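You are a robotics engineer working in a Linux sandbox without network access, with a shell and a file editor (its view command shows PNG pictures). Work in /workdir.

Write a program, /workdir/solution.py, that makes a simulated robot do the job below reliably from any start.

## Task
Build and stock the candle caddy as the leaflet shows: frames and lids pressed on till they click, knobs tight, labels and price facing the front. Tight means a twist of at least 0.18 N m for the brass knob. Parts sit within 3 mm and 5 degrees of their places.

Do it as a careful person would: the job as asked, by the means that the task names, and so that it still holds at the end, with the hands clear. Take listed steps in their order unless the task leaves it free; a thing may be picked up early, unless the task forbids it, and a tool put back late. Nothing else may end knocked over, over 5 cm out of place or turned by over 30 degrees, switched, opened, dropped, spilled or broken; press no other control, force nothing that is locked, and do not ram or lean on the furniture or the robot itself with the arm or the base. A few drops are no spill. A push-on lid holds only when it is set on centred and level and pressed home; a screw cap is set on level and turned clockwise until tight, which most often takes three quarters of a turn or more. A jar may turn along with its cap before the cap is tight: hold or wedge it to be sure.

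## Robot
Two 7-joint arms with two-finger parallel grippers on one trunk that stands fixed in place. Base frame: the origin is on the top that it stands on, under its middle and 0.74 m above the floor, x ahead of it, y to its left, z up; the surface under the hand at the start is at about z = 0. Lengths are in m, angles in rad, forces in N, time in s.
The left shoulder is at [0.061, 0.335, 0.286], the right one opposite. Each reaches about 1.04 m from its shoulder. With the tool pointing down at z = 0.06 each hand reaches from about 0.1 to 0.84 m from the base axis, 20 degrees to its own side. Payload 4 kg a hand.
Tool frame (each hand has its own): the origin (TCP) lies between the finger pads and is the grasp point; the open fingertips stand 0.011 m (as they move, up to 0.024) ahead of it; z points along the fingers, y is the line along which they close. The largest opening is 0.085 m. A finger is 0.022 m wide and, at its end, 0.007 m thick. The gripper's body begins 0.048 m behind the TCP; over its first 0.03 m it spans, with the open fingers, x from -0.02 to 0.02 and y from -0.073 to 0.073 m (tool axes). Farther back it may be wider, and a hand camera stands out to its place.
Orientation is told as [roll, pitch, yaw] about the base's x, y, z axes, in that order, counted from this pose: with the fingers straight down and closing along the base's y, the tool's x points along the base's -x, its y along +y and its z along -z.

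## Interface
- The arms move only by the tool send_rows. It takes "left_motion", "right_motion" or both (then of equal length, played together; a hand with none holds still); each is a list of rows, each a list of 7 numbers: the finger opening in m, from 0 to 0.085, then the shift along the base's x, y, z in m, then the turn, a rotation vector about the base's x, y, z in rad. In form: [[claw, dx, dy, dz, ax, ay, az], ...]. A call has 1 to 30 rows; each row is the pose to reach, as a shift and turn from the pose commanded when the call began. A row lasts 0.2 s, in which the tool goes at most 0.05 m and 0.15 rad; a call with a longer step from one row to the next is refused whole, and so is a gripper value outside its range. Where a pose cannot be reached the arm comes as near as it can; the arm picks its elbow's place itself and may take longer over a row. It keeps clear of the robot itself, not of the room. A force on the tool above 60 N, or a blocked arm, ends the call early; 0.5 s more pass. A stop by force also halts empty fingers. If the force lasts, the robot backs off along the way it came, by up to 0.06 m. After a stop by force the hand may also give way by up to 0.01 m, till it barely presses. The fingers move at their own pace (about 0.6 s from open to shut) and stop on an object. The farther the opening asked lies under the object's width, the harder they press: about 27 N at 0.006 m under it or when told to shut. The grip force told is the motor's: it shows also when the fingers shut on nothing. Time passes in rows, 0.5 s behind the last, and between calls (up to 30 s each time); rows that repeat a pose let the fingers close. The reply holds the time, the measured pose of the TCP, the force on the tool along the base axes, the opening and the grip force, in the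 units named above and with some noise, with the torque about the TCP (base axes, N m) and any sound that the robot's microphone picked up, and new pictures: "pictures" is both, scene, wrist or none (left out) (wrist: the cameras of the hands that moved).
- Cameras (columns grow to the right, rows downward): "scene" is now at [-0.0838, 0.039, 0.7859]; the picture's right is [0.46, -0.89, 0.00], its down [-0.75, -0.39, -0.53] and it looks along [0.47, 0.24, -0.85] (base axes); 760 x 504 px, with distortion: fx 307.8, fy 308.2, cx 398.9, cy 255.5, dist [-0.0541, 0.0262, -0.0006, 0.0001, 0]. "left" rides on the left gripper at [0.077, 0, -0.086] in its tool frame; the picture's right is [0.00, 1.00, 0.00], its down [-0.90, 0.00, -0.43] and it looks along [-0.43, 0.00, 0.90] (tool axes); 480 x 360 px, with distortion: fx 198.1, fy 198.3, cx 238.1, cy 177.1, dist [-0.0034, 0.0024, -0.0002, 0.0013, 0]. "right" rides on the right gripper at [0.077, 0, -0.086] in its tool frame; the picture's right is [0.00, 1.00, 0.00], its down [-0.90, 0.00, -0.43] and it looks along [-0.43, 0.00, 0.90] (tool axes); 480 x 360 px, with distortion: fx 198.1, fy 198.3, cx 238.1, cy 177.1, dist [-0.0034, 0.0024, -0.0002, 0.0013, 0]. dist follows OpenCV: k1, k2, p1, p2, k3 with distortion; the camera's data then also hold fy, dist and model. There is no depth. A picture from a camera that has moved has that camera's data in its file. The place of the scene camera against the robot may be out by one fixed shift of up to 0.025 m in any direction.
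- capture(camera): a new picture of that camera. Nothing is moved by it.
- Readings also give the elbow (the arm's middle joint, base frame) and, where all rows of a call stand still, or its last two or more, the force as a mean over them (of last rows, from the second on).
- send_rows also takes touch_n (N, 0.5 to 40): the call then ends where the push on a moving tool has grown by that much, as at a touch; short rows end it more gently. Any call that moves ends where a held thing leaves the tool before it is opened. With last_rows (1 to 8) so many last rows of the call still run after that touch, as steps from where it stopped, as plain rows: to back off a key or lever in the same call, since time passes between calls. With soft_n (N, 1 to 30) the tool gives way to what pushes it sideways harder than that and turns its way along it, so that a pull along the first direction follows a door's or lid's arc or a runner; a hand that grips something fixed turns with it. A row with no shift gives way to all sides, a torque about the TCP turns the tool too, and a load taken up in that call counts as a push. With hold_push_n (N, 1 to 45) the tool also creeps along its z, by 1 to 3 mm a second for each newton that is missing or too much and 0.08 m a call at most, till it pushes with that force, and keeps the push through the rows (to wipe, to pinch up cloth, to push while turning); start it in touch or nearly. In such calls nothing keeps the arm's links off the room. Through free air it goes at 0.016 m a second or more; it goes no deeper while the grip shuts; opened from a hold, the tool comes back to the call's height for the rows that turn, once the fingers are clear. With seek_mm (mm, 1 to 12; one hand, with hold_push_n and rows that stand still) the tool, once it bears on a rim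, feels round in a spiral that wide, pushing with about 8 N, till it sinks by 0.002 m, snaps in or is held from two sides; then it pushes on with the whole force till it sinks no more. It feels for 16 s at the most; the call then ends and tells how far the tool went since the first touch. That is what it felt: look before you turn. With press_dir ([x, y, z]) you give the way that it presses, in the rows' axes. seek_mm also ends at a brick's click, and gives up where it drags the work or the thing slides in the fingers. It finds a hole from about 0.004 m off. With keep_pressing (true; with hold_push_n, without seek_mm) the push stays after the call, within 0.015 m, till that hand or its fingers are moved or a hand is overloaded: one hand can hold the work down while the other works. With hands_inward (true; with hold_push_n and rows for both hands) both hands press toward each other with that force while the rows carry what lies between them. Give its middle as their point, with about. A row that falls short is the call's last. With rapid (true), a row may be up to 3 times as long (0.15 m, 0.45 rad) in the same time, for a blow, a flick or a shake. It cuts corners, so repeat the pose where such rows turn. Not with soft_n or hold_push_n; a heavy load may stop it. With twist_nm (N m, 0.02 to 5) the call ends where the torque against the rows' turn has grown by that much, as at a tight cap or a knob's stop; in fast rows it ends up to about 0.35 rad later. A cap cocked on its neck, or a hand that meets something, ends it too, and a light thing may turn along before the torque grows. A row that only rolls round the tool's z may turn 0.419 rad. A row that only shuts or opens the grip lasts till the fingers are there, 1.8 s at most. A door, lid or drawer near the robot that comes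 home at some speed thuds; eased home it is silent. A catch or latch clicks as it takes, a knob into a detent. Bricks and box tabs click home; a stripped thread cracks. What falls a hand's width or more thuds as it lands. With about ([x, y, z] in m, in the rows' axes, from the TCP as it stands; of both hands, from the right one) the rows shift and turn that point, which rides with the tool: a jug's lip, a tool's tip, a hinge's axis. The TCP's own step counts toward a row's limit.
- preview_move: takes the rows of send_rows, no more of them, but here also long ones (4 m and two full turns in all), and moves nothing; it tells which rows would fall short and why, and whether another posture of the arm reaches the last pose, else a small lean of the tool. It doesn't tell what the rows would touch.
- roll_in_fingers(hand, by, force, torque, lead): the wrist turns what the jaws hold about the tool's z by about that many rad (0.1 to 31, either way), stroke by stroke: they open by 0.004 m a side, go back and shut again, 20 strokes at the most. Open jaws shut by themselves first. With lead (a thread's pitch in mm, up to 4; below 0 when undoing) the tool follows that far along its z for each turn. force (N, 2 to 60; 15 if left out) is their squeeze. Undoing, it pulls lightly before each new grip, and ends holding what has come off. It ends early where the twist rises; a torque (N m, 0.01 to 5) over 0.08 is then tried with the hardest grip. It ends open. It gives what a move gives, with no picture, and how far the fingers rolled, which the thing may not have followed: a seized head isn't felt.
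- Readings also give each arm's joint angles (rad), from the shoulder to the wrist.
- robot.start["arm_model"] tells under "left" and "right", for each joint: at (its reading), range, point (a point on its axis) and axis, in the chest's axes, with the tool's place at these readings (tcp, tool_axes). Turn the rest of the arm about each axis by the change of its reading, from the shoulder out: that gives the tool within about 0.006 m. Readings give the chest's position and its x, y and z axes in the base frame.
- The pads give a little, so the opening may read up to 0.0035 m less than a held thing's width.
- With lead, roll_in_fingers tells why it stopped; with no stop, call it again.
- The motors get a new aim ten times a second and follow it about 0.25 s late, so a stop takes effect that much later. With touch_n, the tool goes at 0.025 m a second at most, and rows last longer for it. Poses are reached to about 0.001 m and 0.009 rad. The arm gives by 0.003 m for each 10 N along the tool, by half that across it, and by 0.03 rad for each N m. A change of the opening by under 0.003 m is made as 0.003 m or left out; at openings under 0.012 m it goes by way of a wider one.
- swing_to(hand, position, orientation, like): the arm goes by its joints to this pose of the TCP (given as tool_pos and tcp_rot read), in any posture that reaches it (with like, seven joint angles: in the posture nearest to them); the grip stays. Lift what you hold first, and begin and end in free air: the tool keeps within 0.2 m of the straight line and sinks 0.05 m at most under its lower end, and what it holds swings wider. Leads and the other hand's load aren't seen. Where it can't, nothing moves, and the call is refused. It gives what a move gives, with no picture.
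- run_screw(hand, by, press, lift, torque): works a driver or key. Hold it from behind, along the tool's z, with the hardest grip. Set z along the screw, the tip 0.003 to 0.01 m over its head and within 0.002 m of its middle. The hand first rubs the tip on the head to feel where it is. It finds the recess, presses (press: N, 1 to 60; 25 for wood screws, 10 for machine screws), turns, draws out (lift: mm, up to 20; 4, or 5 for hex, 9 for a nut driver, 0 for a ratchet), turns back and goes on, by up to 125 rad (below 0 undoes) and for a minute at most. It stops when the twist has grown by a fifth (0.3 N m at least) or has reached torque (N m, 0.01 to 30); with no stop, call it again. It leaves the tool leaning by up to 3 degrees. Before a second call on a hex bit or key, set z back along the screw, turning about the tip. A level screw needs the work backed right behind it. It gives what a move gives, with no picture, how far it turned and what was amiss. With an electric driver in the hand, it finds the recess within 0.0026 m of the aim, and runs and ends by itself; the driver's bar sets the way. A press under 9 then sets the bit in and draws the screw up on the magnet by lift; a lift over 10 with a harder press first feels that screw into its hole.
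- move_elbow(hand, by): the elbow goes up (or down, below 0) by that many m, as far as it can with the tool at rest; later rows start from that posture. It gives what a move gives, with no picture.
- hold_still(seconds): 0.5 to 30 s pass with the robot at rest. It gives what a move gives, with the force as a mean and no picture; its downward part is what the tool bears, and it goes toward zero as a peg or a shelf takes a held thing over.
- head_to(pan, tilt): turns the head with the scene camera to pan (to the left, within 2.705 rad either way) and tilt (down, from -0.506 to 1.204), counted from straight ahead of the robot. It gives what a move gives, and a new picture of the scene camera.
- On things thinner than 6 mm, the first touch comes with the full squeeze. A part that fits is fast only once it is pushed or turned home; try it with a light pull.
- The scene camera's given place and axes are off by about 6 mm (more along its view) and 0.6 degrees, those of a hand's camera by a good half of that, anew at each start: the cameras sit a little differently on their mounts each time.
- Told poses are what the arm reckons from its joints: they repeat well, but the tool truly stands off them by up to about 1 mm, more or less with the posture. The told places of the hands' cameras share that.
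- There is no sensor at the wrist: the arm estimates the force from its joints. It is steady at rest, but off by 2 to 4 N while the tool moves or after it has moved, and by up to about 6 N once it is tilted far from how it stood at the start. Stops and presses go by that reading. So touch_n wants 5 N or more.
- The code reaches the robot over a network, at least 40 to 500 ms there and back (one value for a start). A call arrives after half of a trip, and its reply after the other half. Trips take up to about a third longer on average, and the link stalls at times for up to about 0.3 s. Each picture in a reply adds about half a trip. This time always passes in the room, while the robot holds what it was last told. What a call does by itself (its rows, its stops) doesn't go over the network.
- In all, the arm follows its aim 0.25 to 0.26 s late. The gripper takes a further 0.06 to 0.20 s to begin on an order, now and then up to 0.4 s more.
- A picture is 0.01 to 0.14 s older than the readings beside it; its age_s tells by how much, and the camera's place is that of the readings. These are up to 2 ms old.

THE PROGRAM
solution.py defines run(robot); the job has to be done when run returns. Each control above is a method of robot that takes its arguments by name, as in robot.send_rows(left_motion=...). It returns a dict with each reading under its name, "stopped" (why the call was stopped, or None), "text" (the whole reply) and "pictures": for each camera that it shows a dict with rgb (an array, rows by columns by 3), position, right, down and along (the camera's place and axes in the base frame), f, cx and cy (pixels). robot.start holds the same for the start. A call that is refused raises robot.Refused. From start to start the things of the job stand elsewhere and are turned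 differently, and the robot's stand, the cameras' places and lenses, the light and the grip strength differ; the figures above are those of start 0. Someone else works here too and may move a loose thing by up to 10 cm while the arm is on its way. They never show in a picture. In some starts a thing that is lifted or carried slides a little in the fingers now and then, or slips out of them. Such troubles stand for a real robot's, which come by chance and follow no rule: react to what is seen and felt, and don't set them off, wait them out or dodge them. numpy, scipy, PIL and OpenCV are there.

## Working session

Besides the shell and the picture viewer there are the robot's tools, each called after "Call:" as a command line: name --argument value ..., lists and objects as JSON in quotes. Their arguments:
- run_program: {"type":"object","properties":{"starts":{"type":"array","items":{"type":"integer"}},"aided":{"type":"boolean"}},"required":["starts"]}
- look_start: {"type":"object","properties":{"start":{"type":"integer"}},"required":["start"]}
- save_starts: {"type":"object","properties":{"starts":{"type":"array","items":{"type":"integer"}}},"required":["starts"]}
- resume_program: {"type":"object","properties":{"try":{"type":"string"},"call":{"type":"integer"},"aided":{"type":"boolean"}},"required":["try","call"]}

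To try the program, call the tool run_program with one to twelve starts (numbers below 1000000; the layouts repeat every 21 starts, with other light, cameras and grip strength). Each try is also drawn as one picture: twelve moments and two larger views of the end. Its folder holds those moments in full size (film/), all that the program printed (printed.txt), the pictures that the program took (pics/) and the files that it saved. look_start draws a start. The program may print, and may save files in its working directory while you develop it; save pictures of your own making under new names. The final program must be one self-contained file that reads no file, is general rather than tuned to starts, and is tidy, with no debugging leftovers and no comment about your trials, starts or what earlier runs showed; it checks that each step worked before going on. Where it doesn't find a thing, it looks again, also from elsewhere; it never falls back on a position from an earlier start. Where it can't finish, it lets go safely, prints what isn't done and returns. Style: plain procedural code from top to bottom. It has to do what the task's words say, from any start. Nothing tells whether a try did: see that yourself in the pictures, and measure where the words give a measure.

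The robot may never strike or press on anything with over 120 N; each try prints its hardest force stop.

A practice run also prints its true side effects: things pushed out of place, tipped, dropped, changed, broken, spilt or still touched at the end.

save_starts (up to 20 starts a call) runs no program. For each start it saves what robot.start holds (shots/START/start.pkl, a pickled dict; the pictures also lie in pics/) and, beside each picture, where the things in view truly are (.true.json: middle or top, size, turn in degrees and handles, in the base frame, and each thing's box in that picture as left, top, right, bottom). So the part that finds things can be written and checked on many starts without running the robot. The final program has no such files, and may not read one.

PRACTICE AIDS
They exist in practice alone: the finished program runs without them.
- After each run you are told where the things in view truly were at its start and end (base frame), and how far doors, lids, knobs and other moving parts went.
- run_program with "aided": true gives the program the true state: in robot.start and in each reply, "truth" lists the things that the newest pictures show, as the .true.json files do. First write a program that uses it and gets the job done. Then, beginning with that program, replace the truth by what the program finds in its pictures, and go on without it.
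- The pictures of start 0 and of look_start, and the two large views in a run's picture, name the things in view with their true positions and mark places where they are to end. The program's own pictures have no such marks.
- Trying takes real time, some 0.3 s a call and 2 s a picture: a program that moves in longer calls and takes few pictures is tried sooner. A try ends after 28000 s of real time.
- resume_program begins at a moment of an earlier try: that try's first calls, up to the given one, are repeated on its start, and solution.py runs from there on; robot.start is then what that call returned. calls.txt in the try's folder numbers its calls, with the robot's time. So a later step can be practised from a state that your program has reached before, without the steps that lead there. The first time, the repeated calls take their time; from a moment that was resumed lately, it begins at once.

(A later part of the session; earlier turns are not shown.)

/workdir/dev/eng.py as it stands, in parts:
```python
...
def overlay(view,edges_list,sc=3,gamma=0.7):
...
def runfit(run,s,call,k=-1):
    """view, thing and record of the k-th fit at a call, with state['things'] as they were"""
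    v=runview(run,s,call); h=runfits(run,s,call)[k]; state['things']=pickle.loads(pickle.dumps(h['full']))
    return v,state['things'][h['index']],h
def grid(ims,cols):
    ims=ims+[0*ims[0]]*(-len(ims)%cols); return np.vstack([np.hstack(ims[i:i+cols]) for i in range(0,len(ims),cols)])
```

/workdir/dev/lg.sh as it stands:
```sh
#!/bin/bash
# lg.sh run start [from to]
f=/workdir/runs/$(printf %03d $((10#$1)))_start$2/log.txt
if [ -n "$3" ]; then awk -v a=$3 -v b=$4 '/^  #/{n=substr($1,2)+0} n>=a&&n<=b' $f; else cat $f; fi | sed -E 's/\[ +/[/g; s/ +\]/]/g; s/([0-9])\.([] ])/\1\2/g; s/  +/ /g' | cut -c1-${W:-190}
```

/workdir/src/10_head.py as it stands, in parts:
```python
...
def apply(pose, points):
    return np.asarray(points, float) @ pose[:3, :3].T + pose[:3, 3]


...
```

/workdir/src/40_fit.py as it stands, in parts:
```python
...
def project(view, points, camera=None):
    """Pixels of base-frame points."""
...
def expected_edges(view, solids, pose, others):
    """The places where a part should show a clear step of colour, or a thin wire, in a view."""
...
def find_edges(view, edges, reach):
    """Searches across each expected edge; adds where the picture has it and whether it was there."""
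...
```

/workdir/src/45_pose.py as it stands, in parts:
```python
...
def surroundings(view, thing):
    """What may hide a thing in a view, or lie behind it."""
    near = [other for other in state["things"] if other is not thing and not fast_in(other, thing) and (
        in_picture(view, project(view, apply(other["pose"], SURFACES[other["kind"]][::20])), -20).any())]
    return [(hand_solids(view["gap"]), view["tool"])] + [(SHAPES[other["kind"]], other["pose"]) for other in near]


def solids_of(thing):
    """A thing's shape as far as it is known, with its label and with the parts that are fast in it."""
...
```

```bash
cd /workdir; for s in 9 10 12 15 17 18; do echo "=== $s"; grep -n "MISHAP" runs/027_start$s/log.txt | head -6 | sed 's/< act < persist.*//' | cut -c1-170; done; dev/lg.sh 27 15 405 441 | cut -c1-170
```

```text
=== 9
295:!!! MISHAP ('the lid is not where it was',) call 235 sight < approach < fetch < take_up < bring < install 
677:!!! MISHAP ('the knob does not go into its place',) call 544 set_down < bring < install 
736:!!! MISHAP ('the knob does not go into its place',) call 601 set_down < bring < install 
761:!!! MISHAP ('the frame is not where it was',) call 619 sight < set_down < bring < install 
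769:!!! MISHAP ('the frame is not where it was',) call 625 sight < set_down < bring < install 
800:!!! MISHAP ('the frame is not where it was',) call 649 sight < set_down < bring < install 
=== 10
122:!!! MISHAP ('the green candle is not where it was',) call 101 sight < approach < fetch < take_up < bring < install 
183:!!! MISHAP ('the green candle does not sit right',) call 162 inspect < install 
620:!!! MISHAP ('the right hand fell short',) call 477 follow < travel < approach < fetch < take_up < bring < install 
630:!!! MISHAP ('the right hand fell short',) call 481 follow < travel < approach < fetch < take_up < bring < install 
640:!!! MISHAP ('the right hand fell short',) call 485 follow < travel < approach < fetch < take_up < bring < install 
653:!!! MISHAP ('the right hand fell short',) call 492 follow < lower < fetch < take_up < bring < install 
=== 12
719:!!! MISHAP ('the sign does not go into its place',) call 550 set_down < bring < install 
=== 15
576:!!! MISHAP ('the knob does not come tight',) call 429 screw_on < install 
591:!!! MISHAP ('the frame is not where it was',) call 440 sight < set_down < bring < install 
594:!!! MISHAP ('the knob has slipped out',) call 441 follow < travel < views_round < search < recover < persist < run
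623:!!! MISHAP ('the knob is nowhere to be seen',) call 494 search < recover < persist < run
662:!!! MISHAP ('the knob is nowhere to be seen',) call 557 search < recover < persist < run
692:!!! MISHAP ('the knob is nowhere to be seen',) call 608 search < recover < persist < run
=== 17
358:!!! MISHAP ('the tier has slipped out',) call 265 follow < glide < rise < fetch < take_up < bring < install 
361:!!! MISHAP ('the tier has slipped out',) call 266 follow < travel < put_back < recover < persist < run
635:!!! MISHAP ('the knob has slipped out',) call 472 follow < glide < rise < fetch < take_up < bring < install 
653:!!! MISHAP ('stopped in row 6 (left hand): the force on the tool passed its limit at 62 N (the readings are from after the stop); the commanded pose is now the measur
711:!!! MISHAP ('the knob is nowhere to be seen',) call 554 search < recover < persist < run
775:!!! MISHAP ('the knob is nowhere to be seen',) call 624 search < recover < persist < run
=== 18
108:!!! MISHAP ('the brown candle does not sit right',) call 92 inspect < install 
189:!!! MISHAP ('the brown candle is not where it was',) call 145 sight < approach < fetch < take_up < bring < install 
 #405 t739 l 1 p[495.6 508.2 28.1] F[-0 0 3] gap25.5 sw5 q7 0.85
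 fit@407 knob q0.97 n31 x1 moved [-0.6 -0.6 -0] [-0 0 0] at [495.4 508.1 -0] ERR -0.6 0.1 -0.0 yaw 0.0 tilt 0
 #408 t742 l 4 p[495.8 508.2 97.4] F[0 -0 -0] gap25.5 sw5 q7 0.84
 - set_down
 #409 t746 l 18 p[398.1 120.1 319.3] F[1 1 0] gap25.5 sw-31 q7 0.85
 fit@411 knob HELD q0.83 n20 x5 moved [1.7 -0.5 -1.3] [3 53 -0] at [398.8 119.4 292.2] ERR 0.8 -1.6 1.2 yaw 0.0 tilt 1
 fit@411 frame q0.87 n13 x5 moved [0.9 0.9 -0] [0 -0 2] at [400.1 120.1 12] ERR 1.1 -0.9 -0.0 yaw -0.1 tilt 0
 #412 t750 l 3 {'touch_n': 6} p[399.4 119.8 292.9] F[-2 -0 1] gap25.5 sw-35 q7 0.80
 #413 t752 l 14 {'touch_n': 6} p[399.4 120.3 284.2] F[-1 -0 2] gap25.5 sw-34 q7 0.80 STOP the force on the tool changed by as much as w
 #414 t770 l roll_in_fingers {'by': 3, 'force': 20, 'lead': np.float64(1.0), 'torque': 0.25} p[399.6 120.5 283.8] F[-1 -1 1] gap39.3 sw-94 q7 1.50
 TEXT ['fingers rolled: 3.002', 'strokes: 3']
 - let_go
 #415 t771 l 1 p[399.6 120.5 283.7] F[-1 -1 1] gap42.5 sw-94 q7 1.50
 #416 t773 l 4 p[399.1 120.4 354.6] F[-0 -1 1] gap42.5 sw-84 q7 1.55
 - inspect
 fit@418 knob q0.84 n37 x5 moved [-0.9 -0.6 -0] [0 -0 -0] at [399.2 120.6 256.1] ERR 0.2 -0.4 0.1 yaw 0.0 tilt 0
 - screw_on
 #419 t778 l 5 {'touch_n': 6} p[398.8 121.6 283.9] F[-1 -0 3] gap42.5 sw-93 q7 1.50
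 #420 t840 l roll_in_fingers {'by': 16, 'force': 20, 'lead': np.float64(1.0), 'torque': 0.25} p[399.2 120.2 283.8] F[-1 -0 2] gap39.5 sw-197 q7 3.06
 TEXT ['fingers rolled: 14.486', 'strokes: 6']
 #421 t841 l 1 p[398.7 120.6 283.3] F[-1 -1 2] gap39.5 sw-202 q7 3.04
 #422 t900 l roll_in_fingers {'by': 16, 'force': 20, 'lead': np.float64(1.0), 'torque': 0.25} p[398.9 120.3 282.3] F[-1 0 2] gap38.5 sw-197 q7 3.06
 TEXT ['fingers rolled: 12.566', 'strokes: 5']
 #423 t901 l 1 p[398.8 121.4 282.5] F[-0 1 2] gap38.5 sw-202 q7 3.04
 #424 t955 l roll_in_fingers {'by': 16, 'force': 20, 'lead': np.float64(1.0), 'torque': 0.25} p[399.2 120.6 282.5] F[-1 0 0] gap38.5 sw-91 q7 1.49 STOP the twist at the w
 TEXT ['fingers rolled: 8.098', 'strokes: 5']
 #425 t956 l 1 p[399 121.7 282.2] F[-1 0 1] gap38.5 sw-90 q7 1.49
 #426 t985 l roll_in_fingers {'by': 2, 'force': 20, 'lead': np.float64(1.0), 'torque': 0.32} p[399.5 120.1 283.2] F[-1 -0 1] gap26.0 sw-155 q7 2.26 STOP it has come off i
 TEXT ['fingers rolled: 1.937', 'strokes: 5']
 #427 t1048 l roll_in_fingers {'by': -31, 'force': 20, 'lead': np.float64(-1.0), 'torque': 0.32} p[399.2 120.5 285.6] F[-1 1 1] gap39.3 sw1 q7 -2.61 HEARD snap
 TEXT ['fingers rolled: -14.835', 'strokes: 5']
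 #428 t1050 l 1 p[399.2 120.5 285.6] F[-1 1 1] gap42.5 sw1 q7 -2.61
 #429 t1051 l 4 p[398.8 120.7 355.7] F[-1 -1 0] gap42.5 sw1 q7 -2.60
!!! MISHAP ('the knob does not come tight',) call 429 screw_on < install < act < persist < run
 plan knob [0.399 0.121] left e0.18 head 158 lean 0.0 0.2s
 - fetch
 plan knob [0.399 0.121] left e0.18 head 158 lean 0.0 0.2s
 #430 t1053 l 5 p[398.7 120.7 353.6] F[-0 -0 2] gap42.5 sw-3 q7 -2.20
 fit@432 knob q0.58 n26 x17 moved [-2 0.7 -0] [-0 -0 -0] at [399 122.8 256.1] ERR -0.0 1.8 4.1 yaw 0.0 tilt 0
 plan knob [0.399 0.123] left e0.12 head 158 lean 0.0 0.1s
 #433 t1059 l 5 {'touch_n': 6} p[398.8 122.8 283.6] F[-0 -0 3] gap42.5 sw-3 q7 -2.19
 #434 t1060 l 1 p[398.8 122.8 283.9] F[-1 -0 3] gap26.0 sw-3 q7 -2.19
 fit@436 knob q0.72 n23 x5 moved [-0.2 1 -0] [0 -0 -0] at [399.7 123.4 256.1] ERR 0.7 2.4 4.1 yaw 0.0 tilt 0
 #437 t1063 l 4 p[398.9 123.1 353.9] F[-1 1 -4] gap26.0 sw-3 q7 -2.19 HEARD pop, pop
 - set_down
 #438 t1064 l 2 p[399.1 119.6 318.9] F[-1 -0 -2] gap25.5 sw-3 q7 -2.20 HEARD snap
 fit@440 knob HELD q0.82 n23 x5 moved [-1 -0.4 2.7] [-1 -24 -0] at [399.6 119.3 288.8] ERR 0.6 1.3 1.8 yaw 0.0 tilt 1
 fit@440 frame NONE q0.29 n10 x5 moved [2.6 -2 0] [-0 -0 -6] at [399.6 116.8 12] ERR 0.6 -0.2 -35.0 yaw -0.5 tilt 1
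!!! MISHAP ('the frame is not where it was',) call 440 sight < set_down < bring < install < act < persist < run
 - search
 #441 t1068 l 7 p[402.6 299.9 319.3] F[-1 -0 3] gap0.0 sw1 q7 -1.64 STOP the held thing left the tool; the commanded p HEARD pop
!!! MISHAP ('the knob has slipped out',) call 441 follow < travel < views_round < search < recover < persist < run
```

```bash
cd /workdir; grep -n "roll" runs/027_start15/calls.txt | tail -4 | cut -c1-400; for s in 7 8 9 12 14 17 18; do echo "== $s"; grep -A1 "roll_in" runs/027_start$s/log.txt | tr '\n' ' ' | sed 's/ #/\n#/g' | sed -E "s/roll_in_fingers \{'by': ([-0-9]+)[^}]*\}/\1/; s/\[ +/[/g; s/  +/ /g; s/TEXT \['fingers rolled//; s/F\[[^]]*\]//; s/q7 [-0-9.]+//; s/p\[[0-9. ]* ([0-9.]+) ?\]/z\1/; s/^#[0-9]+ t[0-9]+//; s/'//g; s/--//" | cut -c1-120; done
```

```text
422:422 900.4 s roll_in_fingers
424:424 955.1 s roll_in_fingers
426:426 984.8 s roll_in_fingers
427:427 1048.1 s roll_in_fingers
== 7
 
 l 3 z283.1  gap38.9 sw-121  : 3.002, strokes: 2]  
 l 16 z281.6  gap38.9 sw-214  : 12.915, strokes: 5]  
 l 16 z279.  gap38.9 sw-215  : 15.708, strokes: 6]  
 l 16 z277.  gap38.1 sw-75  STOP the twist at the wrist rose to the torque ask : 6.51, strokes: 5]  
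 l 2 z277.8  gap38.1 sw-78  STOP the twist at the wrist rose to the torque ask : 0.017, strokes: 2]  
 l 3 z282.9  gap39.2 sw-9  : 3.002, strokes: 3]  
 l 16 z281.  gap38.1 sw-6  : 13.788, strokes: 5]  
 l 16 z278.6  gap38.1 sw-5  : 15.708, strokes: 6]  
 l 16 z277.6  gap37.4 sw-5  STOP the twist at the wrist rose to the torque ask : 5.358, strokes: 4]  
 l 2 z277.3  gap38.1 sw-5  STOP the twist at the wrist rose to the torque ask : 0.035, strokes: 2] 
== 8
 
 l 3 z283.5  gap25.6 sw-34  STOP it has come off its thread and is still held HEARD pop : 1.047, strokes: 1]  
 l 16 z281.1  gap38.0 sw-63  : 16.005, strokes: 6]  
 l 16 z280.  gap38.0 sw-203  : 14.137, strokes: 6]  
 l 16 z280.1  gap38.0 sw-71  STOP the twist at the wrist rose to the torque ask : 6.51, strokes: 5]  
 l 2 z280.1  gap38.4 sw-72  STOP the twist at the wrist rose to the torque ask : 0.017, strokes: 2]  
 l 3 z283.7  gap38.0 sw-5  : 3.002, strokes: 3]  
 l 16 z281.7  gap38.8 sw-6  : 13.439, strokes: 5]  
 l 16 z280.9  gap26.0 sw-6  STOP it has come off its thread and is still held HEARD pop : 3.142, strokes: 3]  
 l 16 z278.5  gap39.2 sw-6  : 15.708, strokes: 6]  
 l 16 z278.1  gap39.2 sw-6  STOP the twist at the wrist rose to the torque ask : 2.967, strokes: 4]  
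 l 2 z277.7  gap38.4 sw-5  STOP the twist at the wrist rose to the torque ask : 0.017, strokes: 2] 
== 9
 
 l 3 z282.7  gap39.1 sw-11  HEARD snap : 3.002, strokes: 3]  
 l 16 z281.  gap38.0 sw-12  : 13.788, strokes: 5]  
 l 16 z281.7  gap25.3 sw-4  STOP it has come off its thread and is still held HEARD pop : 0.0, strokes: 1]  
 l 16 z280.4  gap38.0 sw-13  HEARD snap : 15.708, strokes: 6]  
 l 16 z279.8  gap38.0 sw-9  STOP the twist at the wrist rose to the torque ask : 5.725, strokes: 4]  
 l 2 z279.6  gap38.0 sw-9  STOP the twist at the wrist rose to the torque ask : 0.035, strokes: 2]  
 l 3 z283.6  gap25.3 sw-219  STOP it has come off its thread and is still held HEARD pop : 2.443, strokes: 2]  
 l 16 z281.9  gap38.0 sw-224  : 12.566, strokes: 5]  
 l 16 z280.2  gap38.0 sw-228  : 12.566, strokes: 5]  
 l 16 z279.3  gap38.0 sw-68  STOP the twist at the wrist rose to the torque ask : 10.21, strokes: 6]  
 l 2 z279.4  gap38.0 sw-70  STOP the twist at the wrist rose to the torque ask : 0.035, strokes: 2] 
== 12
 
 l 3 z283.1  gap38.0 sw-83  HEARD snap : 3.002, strokes: 3]  
 l 16 z282.3  gap39.1 sw-172  : 14.486, strokes: 6]  
 l 16 z281.7  gap38.0 sw-173  : 15.708, strokes: 6]  
 l 16 z281.6  gap38.0 sw-62  STOP the twist at the wrist rose to the torque ask : 4.398, strokes: 4]  
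 l 2 z281.5  gap38.4 sw-65  STOP the twist at the wrist rose to the torque ask : 0.017, strokes: 2]  
 l 3 z283.7  gap39.1 sw-15  : 3.002, strokes: 3]  
 l 16 z281.5  gap38.0 sw-12  : 13.614, strokes: 5]  
 l 16 z278.6  gap38.0 sw-11  : 15.708, strokes: 6]  
 l 16 z277.3  gap38.0 sw-8  STOP the twist at the wrist rose to the torque ask : 5.725, strokes: 4]  
 l 2 z278.2  gap38.0 sw-8  STOP the twist at the wrist rose to the torque ask : 0.035, strokes: 2] 
== 14
 
 l 3 z284.3  gap38.5 sw-69  : 3.002, strokes: 2]  
 l 16 z282.7  gap38.1 sw-237  : 13.439, strokes: 5]  
 l 16 z279.8  gap38.1 sw-238  : 15.708, strokes: 6]  
 l 16 z279.  gap38.1 sw-157  STOP the twist at the wrist rose to the torque ask : 5.969, strokes: 5]  
 l 2 z279.  gap38.1 sw-123  STOP the twist at the wrist rose to the torque ask : 1.134, strokes: 3]  
 l 3 z283.8  gap39.2 sw5  : 3.002, strokes: 2]  
 l 16 z282.4  gap38.1 sw-14  : 16.005, strokes: 6]  
 l 16 z279.4  gap38.1 sw-19  : 15.882, strokes: 6]  
 l 16 z278.7  gap38.1 sw-15  STOP the twist at the wrist rose to the torque ask : 2.74, strokes: 3]  
 l 2 z278.7  gap38.5 sw-16  STOP the twist at the wrist rose to the torque ask : 0.035, strokes: 2] 
== 17
 
 l 3 z283.2  gap26.1 sw-88  STOP it has come off its thread and is still held : 2.793, strokes: 3]  
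 l 16 z283.1  gap26.1 sw-110  STOP it has come off its thread and is still held HEARD pop : 0.716, strokes: 1]  
 l 16 z283.2  gap26.1 sw-117  STOP it has come off its thread and is still held HEARD pop : 0.192, strokes: 1]  
 l 16 z282.3  gap39.7 sw-191  : 13.788, strokes: 5]  
 l 16 z280.3  gap38.0 sw-194  HEARD snap : 15.708, strokes: 6]  
 l 16 z279.8  gap38.0 sw-73  STOP the twist at the wrist rose to the torque ask : 4.259, strokes: 4]  
 l 2 z280.1  gap38.0 sw-74  STOP the twist at the wrist rose to the torque ask : 0.017, strokes: 2] 
== 18
 
 l 3 z282.5  gap38.9 sw-6  : 3.002, strokes: 3]  
 l 16 z278.9  gap38.1 sw-6  : 13.788, strokes: 5]  
 l 16 z276.  gap38.1 sw-5  : 15.708, strokes: 6]  
 l 16 z275.7  gap38.1 sw-5  STOP the twist at the wrist rose to the torque ask : 5.288, strokes: 4]  
 l 2 z276.6  gap38.1 sw-6  STOP the twist at the wrist rose to the torque ask : 0.017, strokes: 2]  
 l 3 z283.  gap24.9 sw-28  STOP it has come off its thread and is still held HEARD pop : 0.541, strokes: 1]  
 l 16 z282.2  gap25.2 sw-214  STOP it has come off its thread and is still held HEARD pop : 5.585, strokes: 3]  
 l 16 z279.9  gap38.1 sw-219  : 15.708, strokes: 6]  
 l 16 z277.6  gap38.1 sw-221  : 15.708, strokes: 6]  
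 l 16 z277.4  gap38.1 sw-82  STOP the twist at the wrist rose to the torque ask : 0.192, strokes: 2]  
 l 2 z277.2  gap38.1 sw-84  STOP the twist at the wrist rose to the torque ask : 0.035, strokes: 2] 
```

```bash
cd /workdir; dev/lg.sh 27 9 486 560 | sed -E "s/sw-?[0-9]+ q7 [-0-9.]+//; s/the force on the tool changed.*w//; s/\{'touch_n': 6\}/T/; s/ yaw.*//" | cut -c1-130 | head -64
```

```text
 #488 t881 l 4 p[483.5 438.5 97.6] F[1 0 -2] gap26.0 
 - set_down
 #489 t884 l 10 p[390.1 363.9 318.7] F[0 -1 -1] gap26.0 
 fit@491 knob HELD q0.93 n27 x1 moved [0.9 0.2 -1] [-6 27 0] at [391.2 363.1 291.8] ERR -0.8 0.1 0.8
 fit@491 frame q0.96 n22 x1 moved [-4.4 0 0] [0 0 4] at [386.3 364.3 12] ERR -1.7 1.3 0.0
 #492 t887 l 3 T p[385.9 364.5 293.1] F[-1 -1 -1] gap26.0 
 #493 t888 l 14 T p[386 364.4 290.3] F[-0 0 0] gap26.0  STOP 
 #494 t889 l 2 p[385.8 364.4 317.2] F[-0 0 -1] gap26.0 
 fit@496 knob HELD q0.96 n25 x1 moved [0.1 0 0.2] [-3 2 -0] at [385.9 363.8 290.8] ERR -1.1 -0.2 1.8
 fit@496 frame q0.87 n20 x5 moved [-0.8 0.1 0] [-0 0 -3] at [385.5 364.6 12] ERR -2.5 1.6 0.0
 #497 t892 l 3 T p[385.1 365.5 293.1] F[-0 -1 -1] gap26.0 
 #498 t893 l 14 T p[385.2 365.5 290.2] F[-0 -0 0] gap26.0  STOP 
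 #499 t894 l 2 p[384.7 365.3 317.9] F[1 -1 -1] gap26.0 
 fit@501 knob HELD q0.94 n30 x1 moved [-0.2 -0 0.2] [-2 -0 0] at [385 365 290.5] ERR -1.0 -0.0 1.5
 fit@501 frame q0.92 n22 x5 moved [0.1 0.1 0] [-0 0 -2] at [385.6 364.7 12] ERR -2.4 1.7 0.0
 #502 t897 l 3 T p[386.6 364.8 293.1] F[0 -1 0] gap26.0 
 #503 t898 l 14 T p[386.6 364.9 290.2] F[0 -1 -0] gap26.0  STOP 
 #504 t899 l 2 p[386.6 364.9 318.1] F[0 0 -1] gap26.0 
 fit@506 knob HELD q0.96 n25 x4 moved [0.1 0.1 -0.5] [-4 3 0] at [386.8 364.4 291.5] ERR -1.2 0.4 1.5
 fit@506 frame q0.82 n18 x5 moved [-0.2 -0.1 -0] [0 -0 2] at [385.4 364.6 12] ERR -2.6 1.6 -0.0
 #507 t903 l 3 T p[385.2 366.5 293.4] F[-0 1 1] gap26.0 
 #508 t904 l 14 T p[385.1 366.2 290.2] F[-1 1 2] gap26.0  STOP 
 #509 t905 l 2 p[385.1 366.1 317.3] F[1 -0 -1] gap26.0 
 fit@511 knob HELD q0.94 n29 x1 moved [-0.3 0 0.2] [0 -3 0] at [385.1 366.1 290.4] ERR -0.9 0.1 1.4
 fit@511 frame q0.95 n21 x4 moved [-0.5 0.2 0] [-0 0 -2] at [384.9 364.9 12] ERR -3.1 1.9 0.0
 #512 t908 l 3 T p[383.9 365.6 293.2] F[1 0 -0] gap26.0 
 #513 t909 l 1 p[384.4 364.2 293.3] F[1 0 -0] gap26.0 
 #514 t910 l 1 p[384.2 365.2 293] F[1 0 -0] gap26.0 
 #515 t911 l 14 T p[384.1 365.3 290.2] F[0 0 1] gap26.0  STOP 
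 #516 t912 l 2 p[383.5 365.1 318] F[0 -2 -2] gap26.0 
 fit@518 knob HELD q0.97 n31 x1 moved [0.1 -0.1 0] [2 11 0] at [383.5 365 290.8] ERR -0.5 -0.0 1.8
 fit@518 frame q0.91 n20 x5 moved [0.2 0.1 0] [-0 0 -1] at [385.2 365 12] ERR -2.8 2.0 0.0
 #519 t915 l 3 T p[384.9 363 293.1] F[0 0 -1] gap26.0 
 #520 t916 l 1 p[385.9 364.7 293.1] F[0 0 -1] gap26.0 
 #521 t917 l 1 p[386.4 363.6 294.2] F[-0 0 -1] gap26.0 
 #522 t917 l 1 p[385.4 363.2 292.9] F[0 0 -0] gap26.0 
 #523 t918 l 14 T p[385.7 363.6 290.2] F[0 -0 1] gap26.0  STOP 
 #524 t919 l 2 p[385.3 363.4 317.1] F[0 -1 -2] gap26.0 
 fit@526 knob HELD q0.90 n28 x5 moved [-0.1 0.2 -0] [0 5 -0] at [384.8 363.1 291.1] ERR -1.2 0.1 1.1
 fit@526 frame q0.87 n20 x5 moved [-0.5 0.1 -0] [-0 0 -3] at [384.7 365.2 12] ERR -3.3 2.2 0.0
 #527 t923 l 3 T p[386.8 366.6 292.9] F[0 -0 -1] gap26.0 
 #528 t924 l 14 T p[387 367.1 290.2] F[-0 -0 0] gap26.0  STOP 
 #529 t925 l 2 p[386.6 366.6 317.5] F[1 -2 -2] gap26.0 
 fit@531 knob HELD q0.94 n29 x1 moved [0.2 -0 0.1] [-0 1 -0] at [386.1 366.5 290.7] ERR -0.9 0.5 1.7
 fit@531 frame q0.82 n18 x5 moved [-0.3 -0 0] [-0 -0 -1] at [384.4 365.2 12] ERR -3.6 2.2 0.0
 #532 t928 l 3 T p[383.5 366.7 293.5] F[0 -0 -1] gap26.0 
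 #533 t929 l 14 T p[383.9 366.8 290.2] F[0 -1 -0] gap26.0  STOP 
 #534 t930 l 2 p[383 366.7 318.3] F[0 -1 -2] gap26.0 
 fit@536 knob HELD q0.91 n31 x5 moved [0 -0.1 0.3] [4 8 0] at [382.7 366.7 290.9] ERR -1.3 0.7 0.9
 fit@536 frame q0.90 n19 x5 moved [0.4 0.2 -0] [-0 0 -4] at [384.9 365.3 12] ERR -3.1 2.3 0.0
 #537 t934 l 3 T p[383.3 363.8 293.7] F[0 -2 -1] gap26.0 
 #538 t935 l 14 T p[383.4 363.7 290.2] F[0 -2 0] gap26.0  STOP 
 #539 t936 l 2 p[382.6 363.6 318.3] F[1 -1 -1] gap26.0 
 fit@541 knob HELD q0.97 n32 x1 moved [0.1 0 -0.3] [1 -0 -0] at [382.2 363.4 291.1] ERR -0.8 0.4 1.1
 fit@541 frame q0.82 n18 x5 moved [-0.4 0.4 -0] [-0 0 -3] at [384.6 365.8 12] ERR -3.4 2.8 -0.0
 #542 t939 l 3 T p[386 364.4 292.9] F[0 0 -0] gap26.0 
 #543 t940 l 14 T p[385.8 364.2 290] F[-0 0 1] gap26.0  STOP 
 #544 t941 l 2 p[385.7 364.5 317.8] F[-1 -1 -1] gap26.0 
!!! MISHAP ('the knob does not go into its place',) call 544 set_down < bring < install < act < persist < run
 - set_down
 #545 t942 l 1 p[385.4 365.8 318] F[-1 -1 -1] gap26.0 
 fit@547 knob HELD q0.97 n30 x1 moved [0.2 0 0.2] [1 6 -0] at [385.1 365.4 290.9] ERR -0.9 0.4 0.9
 fit@547 frame q0.86 n19 x5 moved [0.3 -0.4 -0] [0 -0 1] at [384.8 365.3 12] ERR -3.2 2.3 -0.0
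 #548 t945 l 3 T p[384.4 365.4 293.2] F[-1 1 -1] gap26.0 
```

```bash
cd /workdir; cat dev/eng.py | head -80; for s in 7 8 9 12 14 15 17 18; do echo "== $s"; grep -A1 "knob HELD" runs/027_start$s/log.txt | grep -E "HELD|frame" | head -4 | sed -E 's/\[ +/[/g; s/ +\]/]/g; s/  +/ /g; s/ at \[[^]]*\]//; s/ yaw.*//' | paste - - | cut -c1-200; done
```

```text
from scipy.optimize import least_squares
import glob,json,pickle,os
_root='/workdir/src/'
for _f in sorted(glob.glob(_root+'*.py')):
    exec(compile(open(_f).read(),_f,'exec'),globals())
np.set_printoptions(precision=4,suppress=True,linewidth=170)
CAM_IN_TOOL=frame((0.077,0,-0.086),np.array([[0,1,0],[-0.9029,0,-0.4298],[-0.4298,0,0.9029]]).T)
def loadview(f,mount=None,gap=0.085):
    f=f[:-4] if f.endswith('.png') else f
    c=json.load(open(f+'.json')); rgb=cv2.imread(f+'.png')[:,:,::-1].astype(np.float32)
    A=np.array([c['right'],c['down'],c['along']]).T;U,_,Vt=np.linalg.svd(A)
    told=frame(c['position'],U@Vt)
    g=rgb.sum(2); white=np.median(rgb[g>np.percentile(g,70)],0)
    v=dict(rgb=rgb/white,raw=rgb,told=told,camera=told,lens=np.array([[c['f'],0,c['cx']],[0,c['fy'],c['cy']],[0,0,1]]),dist=np.array(c['dist'],float),gap=gap,name=f)
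    v['tool']=told@inverse(CAM_IN_TOOL)
    if mount is not None: v['camera']=told@frame(mount[:3],turn(*mount[3:]))
    return v
def overlay(view,edges_list,sc=3,gamma=0.7):
    im=(255*np.clip(view['rgb']*0.9,0,1)**gamma).astype(np.uint8)[:,:,::-1]
    im=cv2.resize(im,None,fx=sc,fy=sc,interpolation=cv2.INTER_CUBIC)
    for e in edges_list:
        if e is None: continue
        for i,p in enumerate(e['pixels']):
            q=tuple(int(round(x)) for x in (p+0.5)*sc-0.5)
            ok='found' in e and e['found'][i]
            cv2.circle(im,q,1,((0,255,0) if np.linalg.norm(e['target'][i]-p)<0.6 else (0,200,255)) if ok else (0,0,255),-1)
    return im
def wireframe(view,scene,sc=3,gamma=0.6):
    H,W=view['rgb'].shape[:2]
    im=(255*np.clip(view['rgb']*0.9,0,1)**gamma).astype(np.uint8)[:,:,::-1]
    im=cv2.resize(im,None,fx=sc,fy=sc,interpolation=cv2.INTER_CUBIC)
    for solids,pose in scene:
        for s in solids:
            sh,d,w=edges_of(s,apply(inverse(pose@s['pose']),view['camera'][:3,3]),view['lens'][0,0]*1.5)
            P=apply(pose@s['pose'],sh*s['half']);px=project(view,P)
            ok=in_picture(view,px,0)
            if not ok.any(): continue
            P,px,w=P[ok],px[ok],w[ok]
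            vis=cast(view,scene,px)[1]>np.linalg.norm(P-view['camera'][:3,3],axis=1)-0.0005-4*w
            for p in px[vis]:
                q=np.round((p+0.5)*sc-0.5).astype(int); im[q[1],q[0]]=(0,0,255)
    return im
def ortho(view,pose,nx,ny,res):
    u,v=np.meshgrid((np.arange(nx)-(nx-1)/2)*res,-(np.arange(ny)-(ny-1)/2)*res)
    im=sample(view['rgb'],project(view,apply(pose,np.stack([u,v,0*u],-1))))
    return (255*np.clip(im*0.9,0,1)**0.6).astype(np.uint8)[:,:,::-1].copy()
def ruler(im,res,step=0.01):
    H,W=im.shape[:2]
    for t in np.arange(-0.3,0.3,step):
        x=int(round(t/res+(W-1)/2));y=int(round(t/res+(H-1)/2));big=abs(round(t/step))%5==0
        cv2.line(im,(x,0),(x,14 if big else 6),(0,0,255));cv2.line(im,(0,y),(14 if big else 6,y),(0,0,255))
    return im
def finger_tip(gap): return 0.011+0.013*(1-(gap/0.085)**2.3)
def grip0(gap):
    tip=finger_tip(gap);g=gap/2
    s=[block((-0.04,0.04),(-0.045,0.045),(-0.09,-0.066),'unknown'),block((-0.021,0.021),(-0.075,0.075),(-0.09,-0.046),'unknown')]
    for k in(-1,1):
        s+=[block((-0.013,0.013),(k*(g-0.001),k*(g+0.017)),(tip-0.04,tip+0.002),'unknown'),block((-0.022,0.022),(k*(g-0.012),k*(g+0.04)),(-0.05,tip-0.034),'unknown')]
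    return s
def geofit(views,make,par,poses,free,mount,fitmount=False,reaches=(6,3,2,2),others=lambda v:[],full=False,which=None):
    """par: dict of geometry; poses: list of [x,y,yaw,(z)] ; which: pose index per view"""
    which=which or [0]*len(views)
    x=np.r_[mount,-0.1,np.ravel(poses),[par[k] for k in free]]; L=len(poses[0]); n=len(poses)*L
    def unpack(x):
        p=dict(par);p.update(zip(free,x[7+n:]))
        Ps=[frame((a[0],a[1],a[3] if L>3 else 0),(turn(a[4],a[5],0) if L>4 else np.eye(3))@turn(z=a[2])) for a in x[7:7+n].reshape(-1,L)]
        return frame(x[:3],turn(*x[3:6])),x[6],Ps,make(p),p
    x0=x.copy()
    for reach in reaches:
        M,sw,Ps,S,p=unpack(x);E=[]
        for v,w in zip(views,which):
            v['camera']=v['told']@M
            e=expected_edges(v,S,Ps[w],[(hand_solids(v['gap']),v['tool'])]+others(v)); E.append(e and find_edges(v,e,reach))
        def res(x):
            M,sw,Ps,S,p=unpack(x);out=[]
            PO=np.array([s['pose'] for s in S]);HA=np.array([s['half'] for s in S])
            for v,e,w in zip(views,E,which):
                if e is None: continue
                o=e['owner'];loc=e['shares']*HA[o];BO=np.array([s['bore'] for s in S])[o];rad=np.hypot(*e['shares'][:,:2].T);inn=(BO>0)&(rad<0.999)
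                loc[inn,:2]=e['shares'][inn,:2]/rad[inn,None]*BO[inn,None];pts=np.einsum('nij,nj->ni',PO[o,:3,:3],loc)+PO[o,:3,3]
== 7
 fit@425 knob HELD q0.87 n27 x5 moved [1.2 0.2 -1.3] [-3. 27. 0.] ERR 0.2 -1.6 1.2	 fit@425 frame q0.77 n17 x5 moved [-1.3 -0.1 0.] [-0. 0. 3.] ERR -1.0 0.4 -0.0
 fit@432 knob HELD q0.88 n28 x5 moved [0. -0.2 -0.6] [3. -10. -0.] ERR -0.4 -0.8 1.5	 fit@432 frame q0.77 n17 x5 moved [1.3 -0.4 0.] [-0. 0. 4.] ERR -0.3 -0.8 -0.0
== 8
 fit@416 knob HELD q0.96 n22 x1 moved [1.6 -0.7 -0.8] [3. 47. 0.] ERR -0.5 -1.0 0.9	 fit@416 frame q0.89 n16 x5 moved [0.5 -0.7 0.] [0. 0. -6.] ERR -0.4 -1.9 -0.0
 fit@445 knob HELD q0.97 n28 x1 moved [0.6 -0.1 -1.1] [-0. 2. -0.] ERR 0.0 -0.7 1.1	 fit@445 frame q0.83 n29 x5 moved [-1.1 0.4 -0.] [-0. 0. -3.] ERR -0.9 0.6 -0.0
== 9
 fit@491 knob HELD q0.93 n27 x1 moved [0.9 0.2 -1.] [-6. 27. 0.] ERR -0.8 0.1 0.8	 fit@491 frame q0.96 n22 x1 moved [-4.4 0. 0.] [0. 0. 4.] ERR -1.7 1.3 0.0
 fit@496 knob HELD q0.96 n25 x1 moved [0.1 0. 0.2] [-3. 2. -0.] ERR -1.1 -0.2 1.8	 fit@496 frame q0.87 n20 x5 moved [-0.8 0.1 0.] [-0. 0. -3.] ERR -2.5 1.6 0.0
== 12
 fit@417 knob HELD q1.00 n19 x1 moved [1.3 -0.2 -0.3] [4. 38. -0.] ERR -0.3 -1.3 -0.1	 fit@417 frame q0.95 n19 x1 moved [0.7 -1.5 0.] [-0. 0. 0.] ERR -1.1 -2.4 -0.0
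 fit@423 knob HELD q0.90 n19 x5 moved [-0.1 -0.3 -0.5] [7. -1. 0.] ERR -1.0 -0.4 1.5	 fit@423 frame q0.96 n22 x1 moved [-0.2 0.3 0.] [-0. -0. 3.] ERR -1.0 -2.1 -0.0
== 14
 fit@410 knob HELD q0.97 n30 x1 moved [0.5 -0.3 -0.9] [8. 14. -0.] ERR 0.5 0.9 0.7	 fit@410 frame q0.83 n15 x5 moved [1. 2.8 -0.] [0. -0. -0.] ERR 0.5 0.5 -0.0
 fit@442 knob HELD q0.91 n32 x5 moved [0.5 -0.1 -0.8] [3. 9. 0.] ERR -0.5 0.6 0.6	 fit@442 frame q0.86 n32 x5 moved [0.6 0.4 0.] [0. -0. 0.] ERR -0.2 0.4 -0.0
== 15
 fit@411 knob HELD q0.83 n20 x5 moved [1.7 -0.5 -1.3] [3. 53. -0.] ERR 0.8 -1.6 1.2	 fit@411 frame q0.87 n13 x5 moved [0.9 0.9 -0.] [0. -0. 2.] ERR 1.1 -0.9 -0.0
 fit@440 knob HELD q0.82 n23 x5 moved [-1. -0.4 2.7] [-1. -24. -0.] ERR 0.6 1.3 1.8	 fit@440 frame NONE q0.29 n10 x5 moved [2.6 -2. 0.] [-0. -0. -6.] ERR 0.6 -0.2 -35.0
== 17
 fit@443 knob HELD q0.83 n15 x5 moved [0.8 0.3 -0.7] [-5. 24. -0.] ERR -0.5 0.9 0.8	 fit@443 frame q0.94 n15 x1 moved [0.9 -0.4 -0.] [-0. 0. 2.] ERR -0.7 -0.5 -0.0
== 18
 fit@450 knob HELD q1.00 n26 x1 moved [0.4 0.2 -1.] [1. 17. 0.] ERR -0.3 -0.9 0.9	 fit@450 frame q0.93 n25 x5 moved [-0.4 -0.7 0.] [0. -0. 7.] ERR -1.4 -0.9 -0.0
 fit@479 knob HELD q0.83 n15 x5 moved [0.9 -0.4 -0.5] [4. 30. 0.] ERR -0.6 -0.2 0.9	 fit@479 frame q0.86 n12 x5 moved [0.3 -0.1 0.] [-0. 0. -0.] ERR -0.9 -0.8 -0.0
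```

```bash
cd /workdir; sed -n '80,140p' dev/eng.py | grep -n -A12 "^def runview\|^def runfit\b\|^def runfit(\|^def fitpic\|^def crop\|^def grid" | cut -c1-220 | head -60
```

```text
12:def crop(v,scene,P,w=480,h=480,sc=6,gamma=1.0):
13-    x,y=(project(v,np.array(P,float))*sc).astype(int); im=cv2.copyMakeBorder(wireframe(v,scene,sc,gamma),h,h,w,w,0); return im[y+h//2:y+h//2+h,x+w//2:x+w//2+w]
14-
15-NAMES={'caddy base':'base','upper tier':'tier','wooden handle bar':'bar','small brown candle':'brown candle','small green candle':'green candle','chalk price sign':'sign','end frame':'frame','brass knob':'knob','small
16-def truth_things(s):
17-    T=[]
18-    seen=set()
19-    for f in sorted(glob.glob(f'/workdir/shots/{s%21}/pics/*.true.json')):
20-        for t in json.load(open(f))['things']:
21-            if t['name'] not in NAMES: continue
22-            key=(t['name'],tuple(t['centre']))
23-            if key in seen: continue
24-            seen.add(key)
--
40:def runview(run,s,call):
41-    """the view taken at a call; sets state['things'] as they were believed then"""
42-    V,H=runlog(run,s); r=[v for v in V if v['call']==call][0]
43-    F=sorted((f for f in glob.glob(rundir(run,s)+'/pics/*.png') if not os.path.basename(f).startswith('000')),key=lambda f:int(os.path.basename(f).split('_')[0]))
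44-    v=loadview(F[[x is r for x in V].index(True)])
45-    v=whiten(dict(v,rgb=v['raw'],camera=r['camera'],tool=r['tool'],gap=r['gap'],truth=r['truth'],load=r['load'],call=call))
46-    state['things']=[dict(kind=k,pose=P,support=None) for k,P in r['things']]
47-    return v
48-def runfits(run,s,call): return [h for h in runlog(run,s)[1] if h['call']==call]
49:def fitpic(v,thing,pose,sc=3,box=None):
50-    e=expected_edges(v,solids_of(thing),pose,surroundings(v,thing)); e=e and find_edges(v,e,2)
51-    im=overlay(v,[e],sc)
52-    if box:
53-        px=project(v,apply(pose,SURFACES[thing['kind']]).mean(0)); x,y=(px*sc).astype(int); im=cv2.copyMakeBorder(im,box*3,box*3,box*3,box*3,0); x=int(np.clip(x,0,480*sc));y=int(np.clip(y,0,360*sc)); im=im[y+box*3-box
54-    return im
55:def runfit(run,s,call,k=-1):
56-    """view, thing and record of the k-th fit at a call, with state['things'] as they were"""
57-    v=runview(run,s,call); h=runfits(run,s,call)[k]; state['things']=pickle.loads(pickle.dumps(h['full']))
58-    return v,state['things'][h['index']],h
59:def grid(ims,cols):
60-    ims=ims+[0*ims[0]]*(-len(ims)%cols); return np.vstack([np.hstack(ims[i:i+cols]) for i in range(0,len(ims),cols)])
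```

```bash
cd /workdir; cat > tmp/k1.py <<'EOF'
exec(open('/workdir/dev/eng.py').read())
ims=[]
for s,c in((9,491),(9,541),(12,417),(14,442)):
    v,t,h=runfit(27,s,c); P=h['result']
    e=expected_edges(v,solids_of(t),P,surroundings(v,t)); e=find_edges(v,e,2)
    im=overlay(v,[e],4,0.6); x,y=(project(v,apply(P,(0,0,0.24)))*4).astype(int)
    ims.append(im[y-260:y+200,x-280:x+280])
cv2.imwrite('/workdir/tmp/k1.png',grid(ims,2))
EOF
python3 tmp/k1.py
```

```text
(no output)
```

View /workdir/tmp/k1.png

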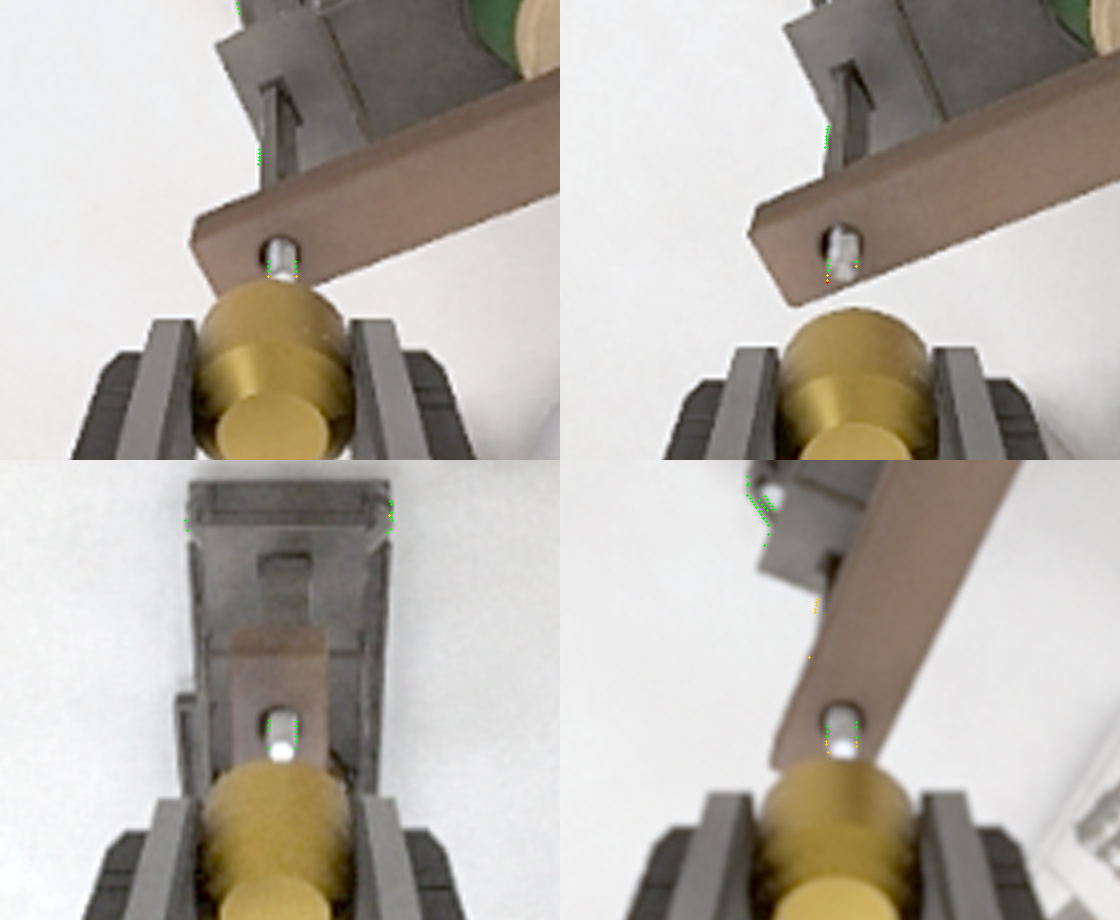

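```bash
cd /workdir; c() { sed -E "s/\[ +/[/g; s/ +\]/]/g; s/([0-9])\.([] ])/\1\2/g; s/  +/ /g; s/sw-?[0-9]+ q7 [-0-9.]+//; s/the force on the tool changed.*w//; s/\{'touch_n': 6\}/T/; s/ at \[[^]]*\]//; s/ tilt 0//; s/; the comm.*//" | cut -c1-140; }; grep -E "fit@[0-9]+ (base|frame|tier)" runs/027_start9/log.txt | awk -F'[@ ]+' '$3>60 && $3<492' | c; echo; for s in 7 8 10 12 14 15 17 18; do grep -A6 "look_ahead" runs/027_start$s/log.txt | grep "fit@.* base" | c; done
```

```text
 fit@63 base q0.94 n510 x1 moved [0.9 -2.6 -2.6] [0 -5 2] ERR -2.1 -1.5 -2.6 yaw 0.2
 fit@66 base q1.00 n405 x1 moved [-2.6 -1 -2.9] [-12 7 6] ERR 0.0 1.6 -2.8 yaw 0.4
 fit@69 base q0.97 n462 x1 moved [-2.7 -0.1 -2.9] [-8 12 2] ERR 0.9 1.6 -2.9 yaw 0.2
 fit@73 base q0.96 n448 x1 moved [-0.9 1.1 -1.7] [14 1 1] ERR 1.8 -0.4 -1.8 yaw 0.2
 fit@76 base q1.00 n315 x1 moved [0.4 0.4 -1.8] [-1 4 6] ERR 0.8 -1.6 -1.8 yaw 0.4
 fit@79 base q0.95 n275 x1 moved [0.2 -1.3 -1.8] [4 8 7] ERR -0.8 -1.1 -1.8 yaw 0.5
 fit@102 base q0.95 n395 x1 moved [0 -1.6 -0] [0 0 -1] ERR -1.7 0.4 -0.0 yaw -1.1
 fit@128 base q0.92 n511 x5 moved [-0.8 1.3 -0] [0 0 -0] ERR -0.4 0.9 -0.0 yaw -1.1
 fit@157 base q0.90 n375 x5 moved [0 1.8 0] [0 0 -1] ERR 1.4 0.5 -0.0 yaw -1.1
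 fit@276 frame q0.98 n169 x1 moved [2 0.5 -0] [-0 0 -1] ERR -0.4 0.2 -0.0 yaw -0.8
 fit@280 frame q0.91 n163 x5 moved [0.2 0.3 0] [-0 0 0] ERR 0.2 1.2 0.0 yaw -0.8
 fit@285 frame HELD q0.93 n99 x1 moved [0.5 -0.3 -0.9] [1 1 2] ERR -0.2 1.1 1.7 yaw -1.4
 fit@285 base q0.98 n55 x1 moved [0.4 -4.4 -0] [0 0 2] ERR -3.1 1.0 -0.0 yaw -1.1
 fit@296 frame q0.99 n188 x1 moved [0.7 0.7 -0] [-0 0 4] ERR -0.6 0.8 0.0 yaw -0.5
 fit@300 frame q0.97 n205 x1 moved [0.3 -0.2 -0] [-0 0 -3] ERR -0.5 0.1 -0.0 yaw -0.7
 fit@304 frame HELD q0.88 n93 x5 moved [0.6 0.2 -0.8] [2 1 2] ERR 0.0 1.4 1.5 yaw -1.3
 fit@304 base q0.97 n64 x1 moved [0.5 -5.3 0] [0 -0 3] ERR 2.3 0.4 -0.0 yaw -0.9
 fit@313 base q0.94 n338 x1 moved [0.5 -2.8 0] [-0 0 -3] ERR -0.6 0.5 -0.0 yaw -1.0
 fit@316 tier q0.98 n191 x1 moved [2.5 -3.5 0] [-0 0 -44] ERR -1.4 1.4 0.0 yaw -1.1
 fit@320 tier q0.95 n476 x1 moved [-0.1 -0.8 0] [0 -0 -5] ERR -1.2 1.5 0.0 yaw -1.4
 fit@324 tier HELD q0.89 n427 x5 moved [0.1 0.1 -0.8] [-4 -1 2] ERR -0.4 0.9 1.5 yaw -1.1
 fit@330 tier q1.00 n49 x1 moved [0.2 -0.2 1.7] [-6 -0 -3] ERR -0.9 0.9 1.4 yaw -1.2
 fit@354 tier q0.88 n313 x5 moved [0.4 -0.2 -0] [-0 0 -2] ERR -1.2 0.6 -0.3 yaw -1.3
 fit@380 tier q0.94 n161 x1 moved [-0.2 1.9 0] [-0 -0 2] ERR 0.6 0.4 -0.3 yaw -1.2
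 fit@460 base q0.96 n170 x1 moved [-0.1 0.5 0] [-0 0 -1] ERR -0.1 0.5 -0.0 yaw -1.1
 fit@491 frame q0.96 n22 x1 moved [-4.4 0 0] [0 0 4] ERR -1.7 1.3 0.0 yaw -0.8

 fit@263 base q0.97 n349 x1 moved [0.8 0.1 0] [0 0 -1] ERR -0.2 -1.1 -0.0 yaw -0.1
 fit@397 base q1.00 n187 x1 moved [-0.2 -0.4 0] [-0 -0 -1] ERR -0.8 -1.3 -0.0 yaw -0.1
 fit@264 base q0.95 n354 x1 moved [0.6 0.1 0] [-0 -0 -2] ERR -0.1 -0.6 -0.0 yaw 0.4
 fit@388 base q1.00 n99 x1 moved [-0.5 -0.1 0] [-0 -0 0] ERR 0.0 -1.1 -0.0 yaw 0.4
 fit@339 base q0.97 n348 x1 moved [1 -1.5 0] [0 0 -1] ERR 0.3 0.3 -0.0 yaw -0.2
 fit@476 base q0.99 n201 x1 moved [-0.4 -1.2 0] [-0 -0 3] ERR 1.4 -0.4 -0.0 yaw -0.0
 fit@480 base q0.97 n194 x1 moved [0.1 -0 0] [0 -0 0] ERR 1.5 -0.2 -0.0 yaw -0.0
 fit@484 base q0.97 n197 x1 moved [0.1 -0.1 0] [-0 0 -1] ERR 1.5 -0.2 -0.0 yaw -0.1
 fit@488 base q1.00 n176 x1 moved [-0.3 -0.2 0] [-0 -0 -0] ERR 1.7 -0.5 -0.0 yaw -0.1
 fit@252 base q0.96 n355 x1 moved [0.1 1.4 0] [-0 -0 0] ERR -0.5 -1.1 -0.0 yaw 0.1
 fit@387 base q0.96 n188 x1 moved [0.8 -0.1 -0] [-0 0 -4] ERR -0.5 -0.3 -0.0 yaw -0.1
 fit@259 base q0.92 n336 x17 moved [0.9 -0.7 0] [0 0 2] ERR -0.5 0.7 -0.0 yaw -0.6
 fit@379 base q0.91 n150 x17 moved [-0.2 1.2 -0] [0 0 -2] ERR -1.7 0.4 -0.0 yaw -0.7
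 fit@258 base q0.92 n322 x17 moved [0.9 -1.4 0] [0 -0 -2] ERR 1.1 -0.4 -0.0 yaw -0.3
 fit@383 base q0.99 n189 x1 moved [0 0.3 -0] [0 -0 1] ERR 0.9 -0.4 -0.0 yaw -0.2
 fit@257 base q0.94 n338 x1 moved [0.5 0.2 0] [0 -0 1] ERR -1.0 0.2 -0.0 yaw 0.5
 fit@273 base q0.97 n349 x1 moved [0.1 0.2 0] [0 -0 -1] ERR -1.2 0.3 -0.0 yaw 0.4
 fit@412 base q0.99 n188 x1 moved [0.2 -0.2 0] [0 0 1] ERR -1.0 0.5 -0.0 yaw 0.5
 fit@296 base q0.97 n351 x1 moved [0.6 -0 0] [-0 0 1] ERR -0.5 0.2 -0.0 yaw 0.1
 fit@422 base q1.00 n204 x1 moved [0.1 0.2 0] [-0 0 -0] ERR -0.3 0.1 -0.0 yaw 0.1
```

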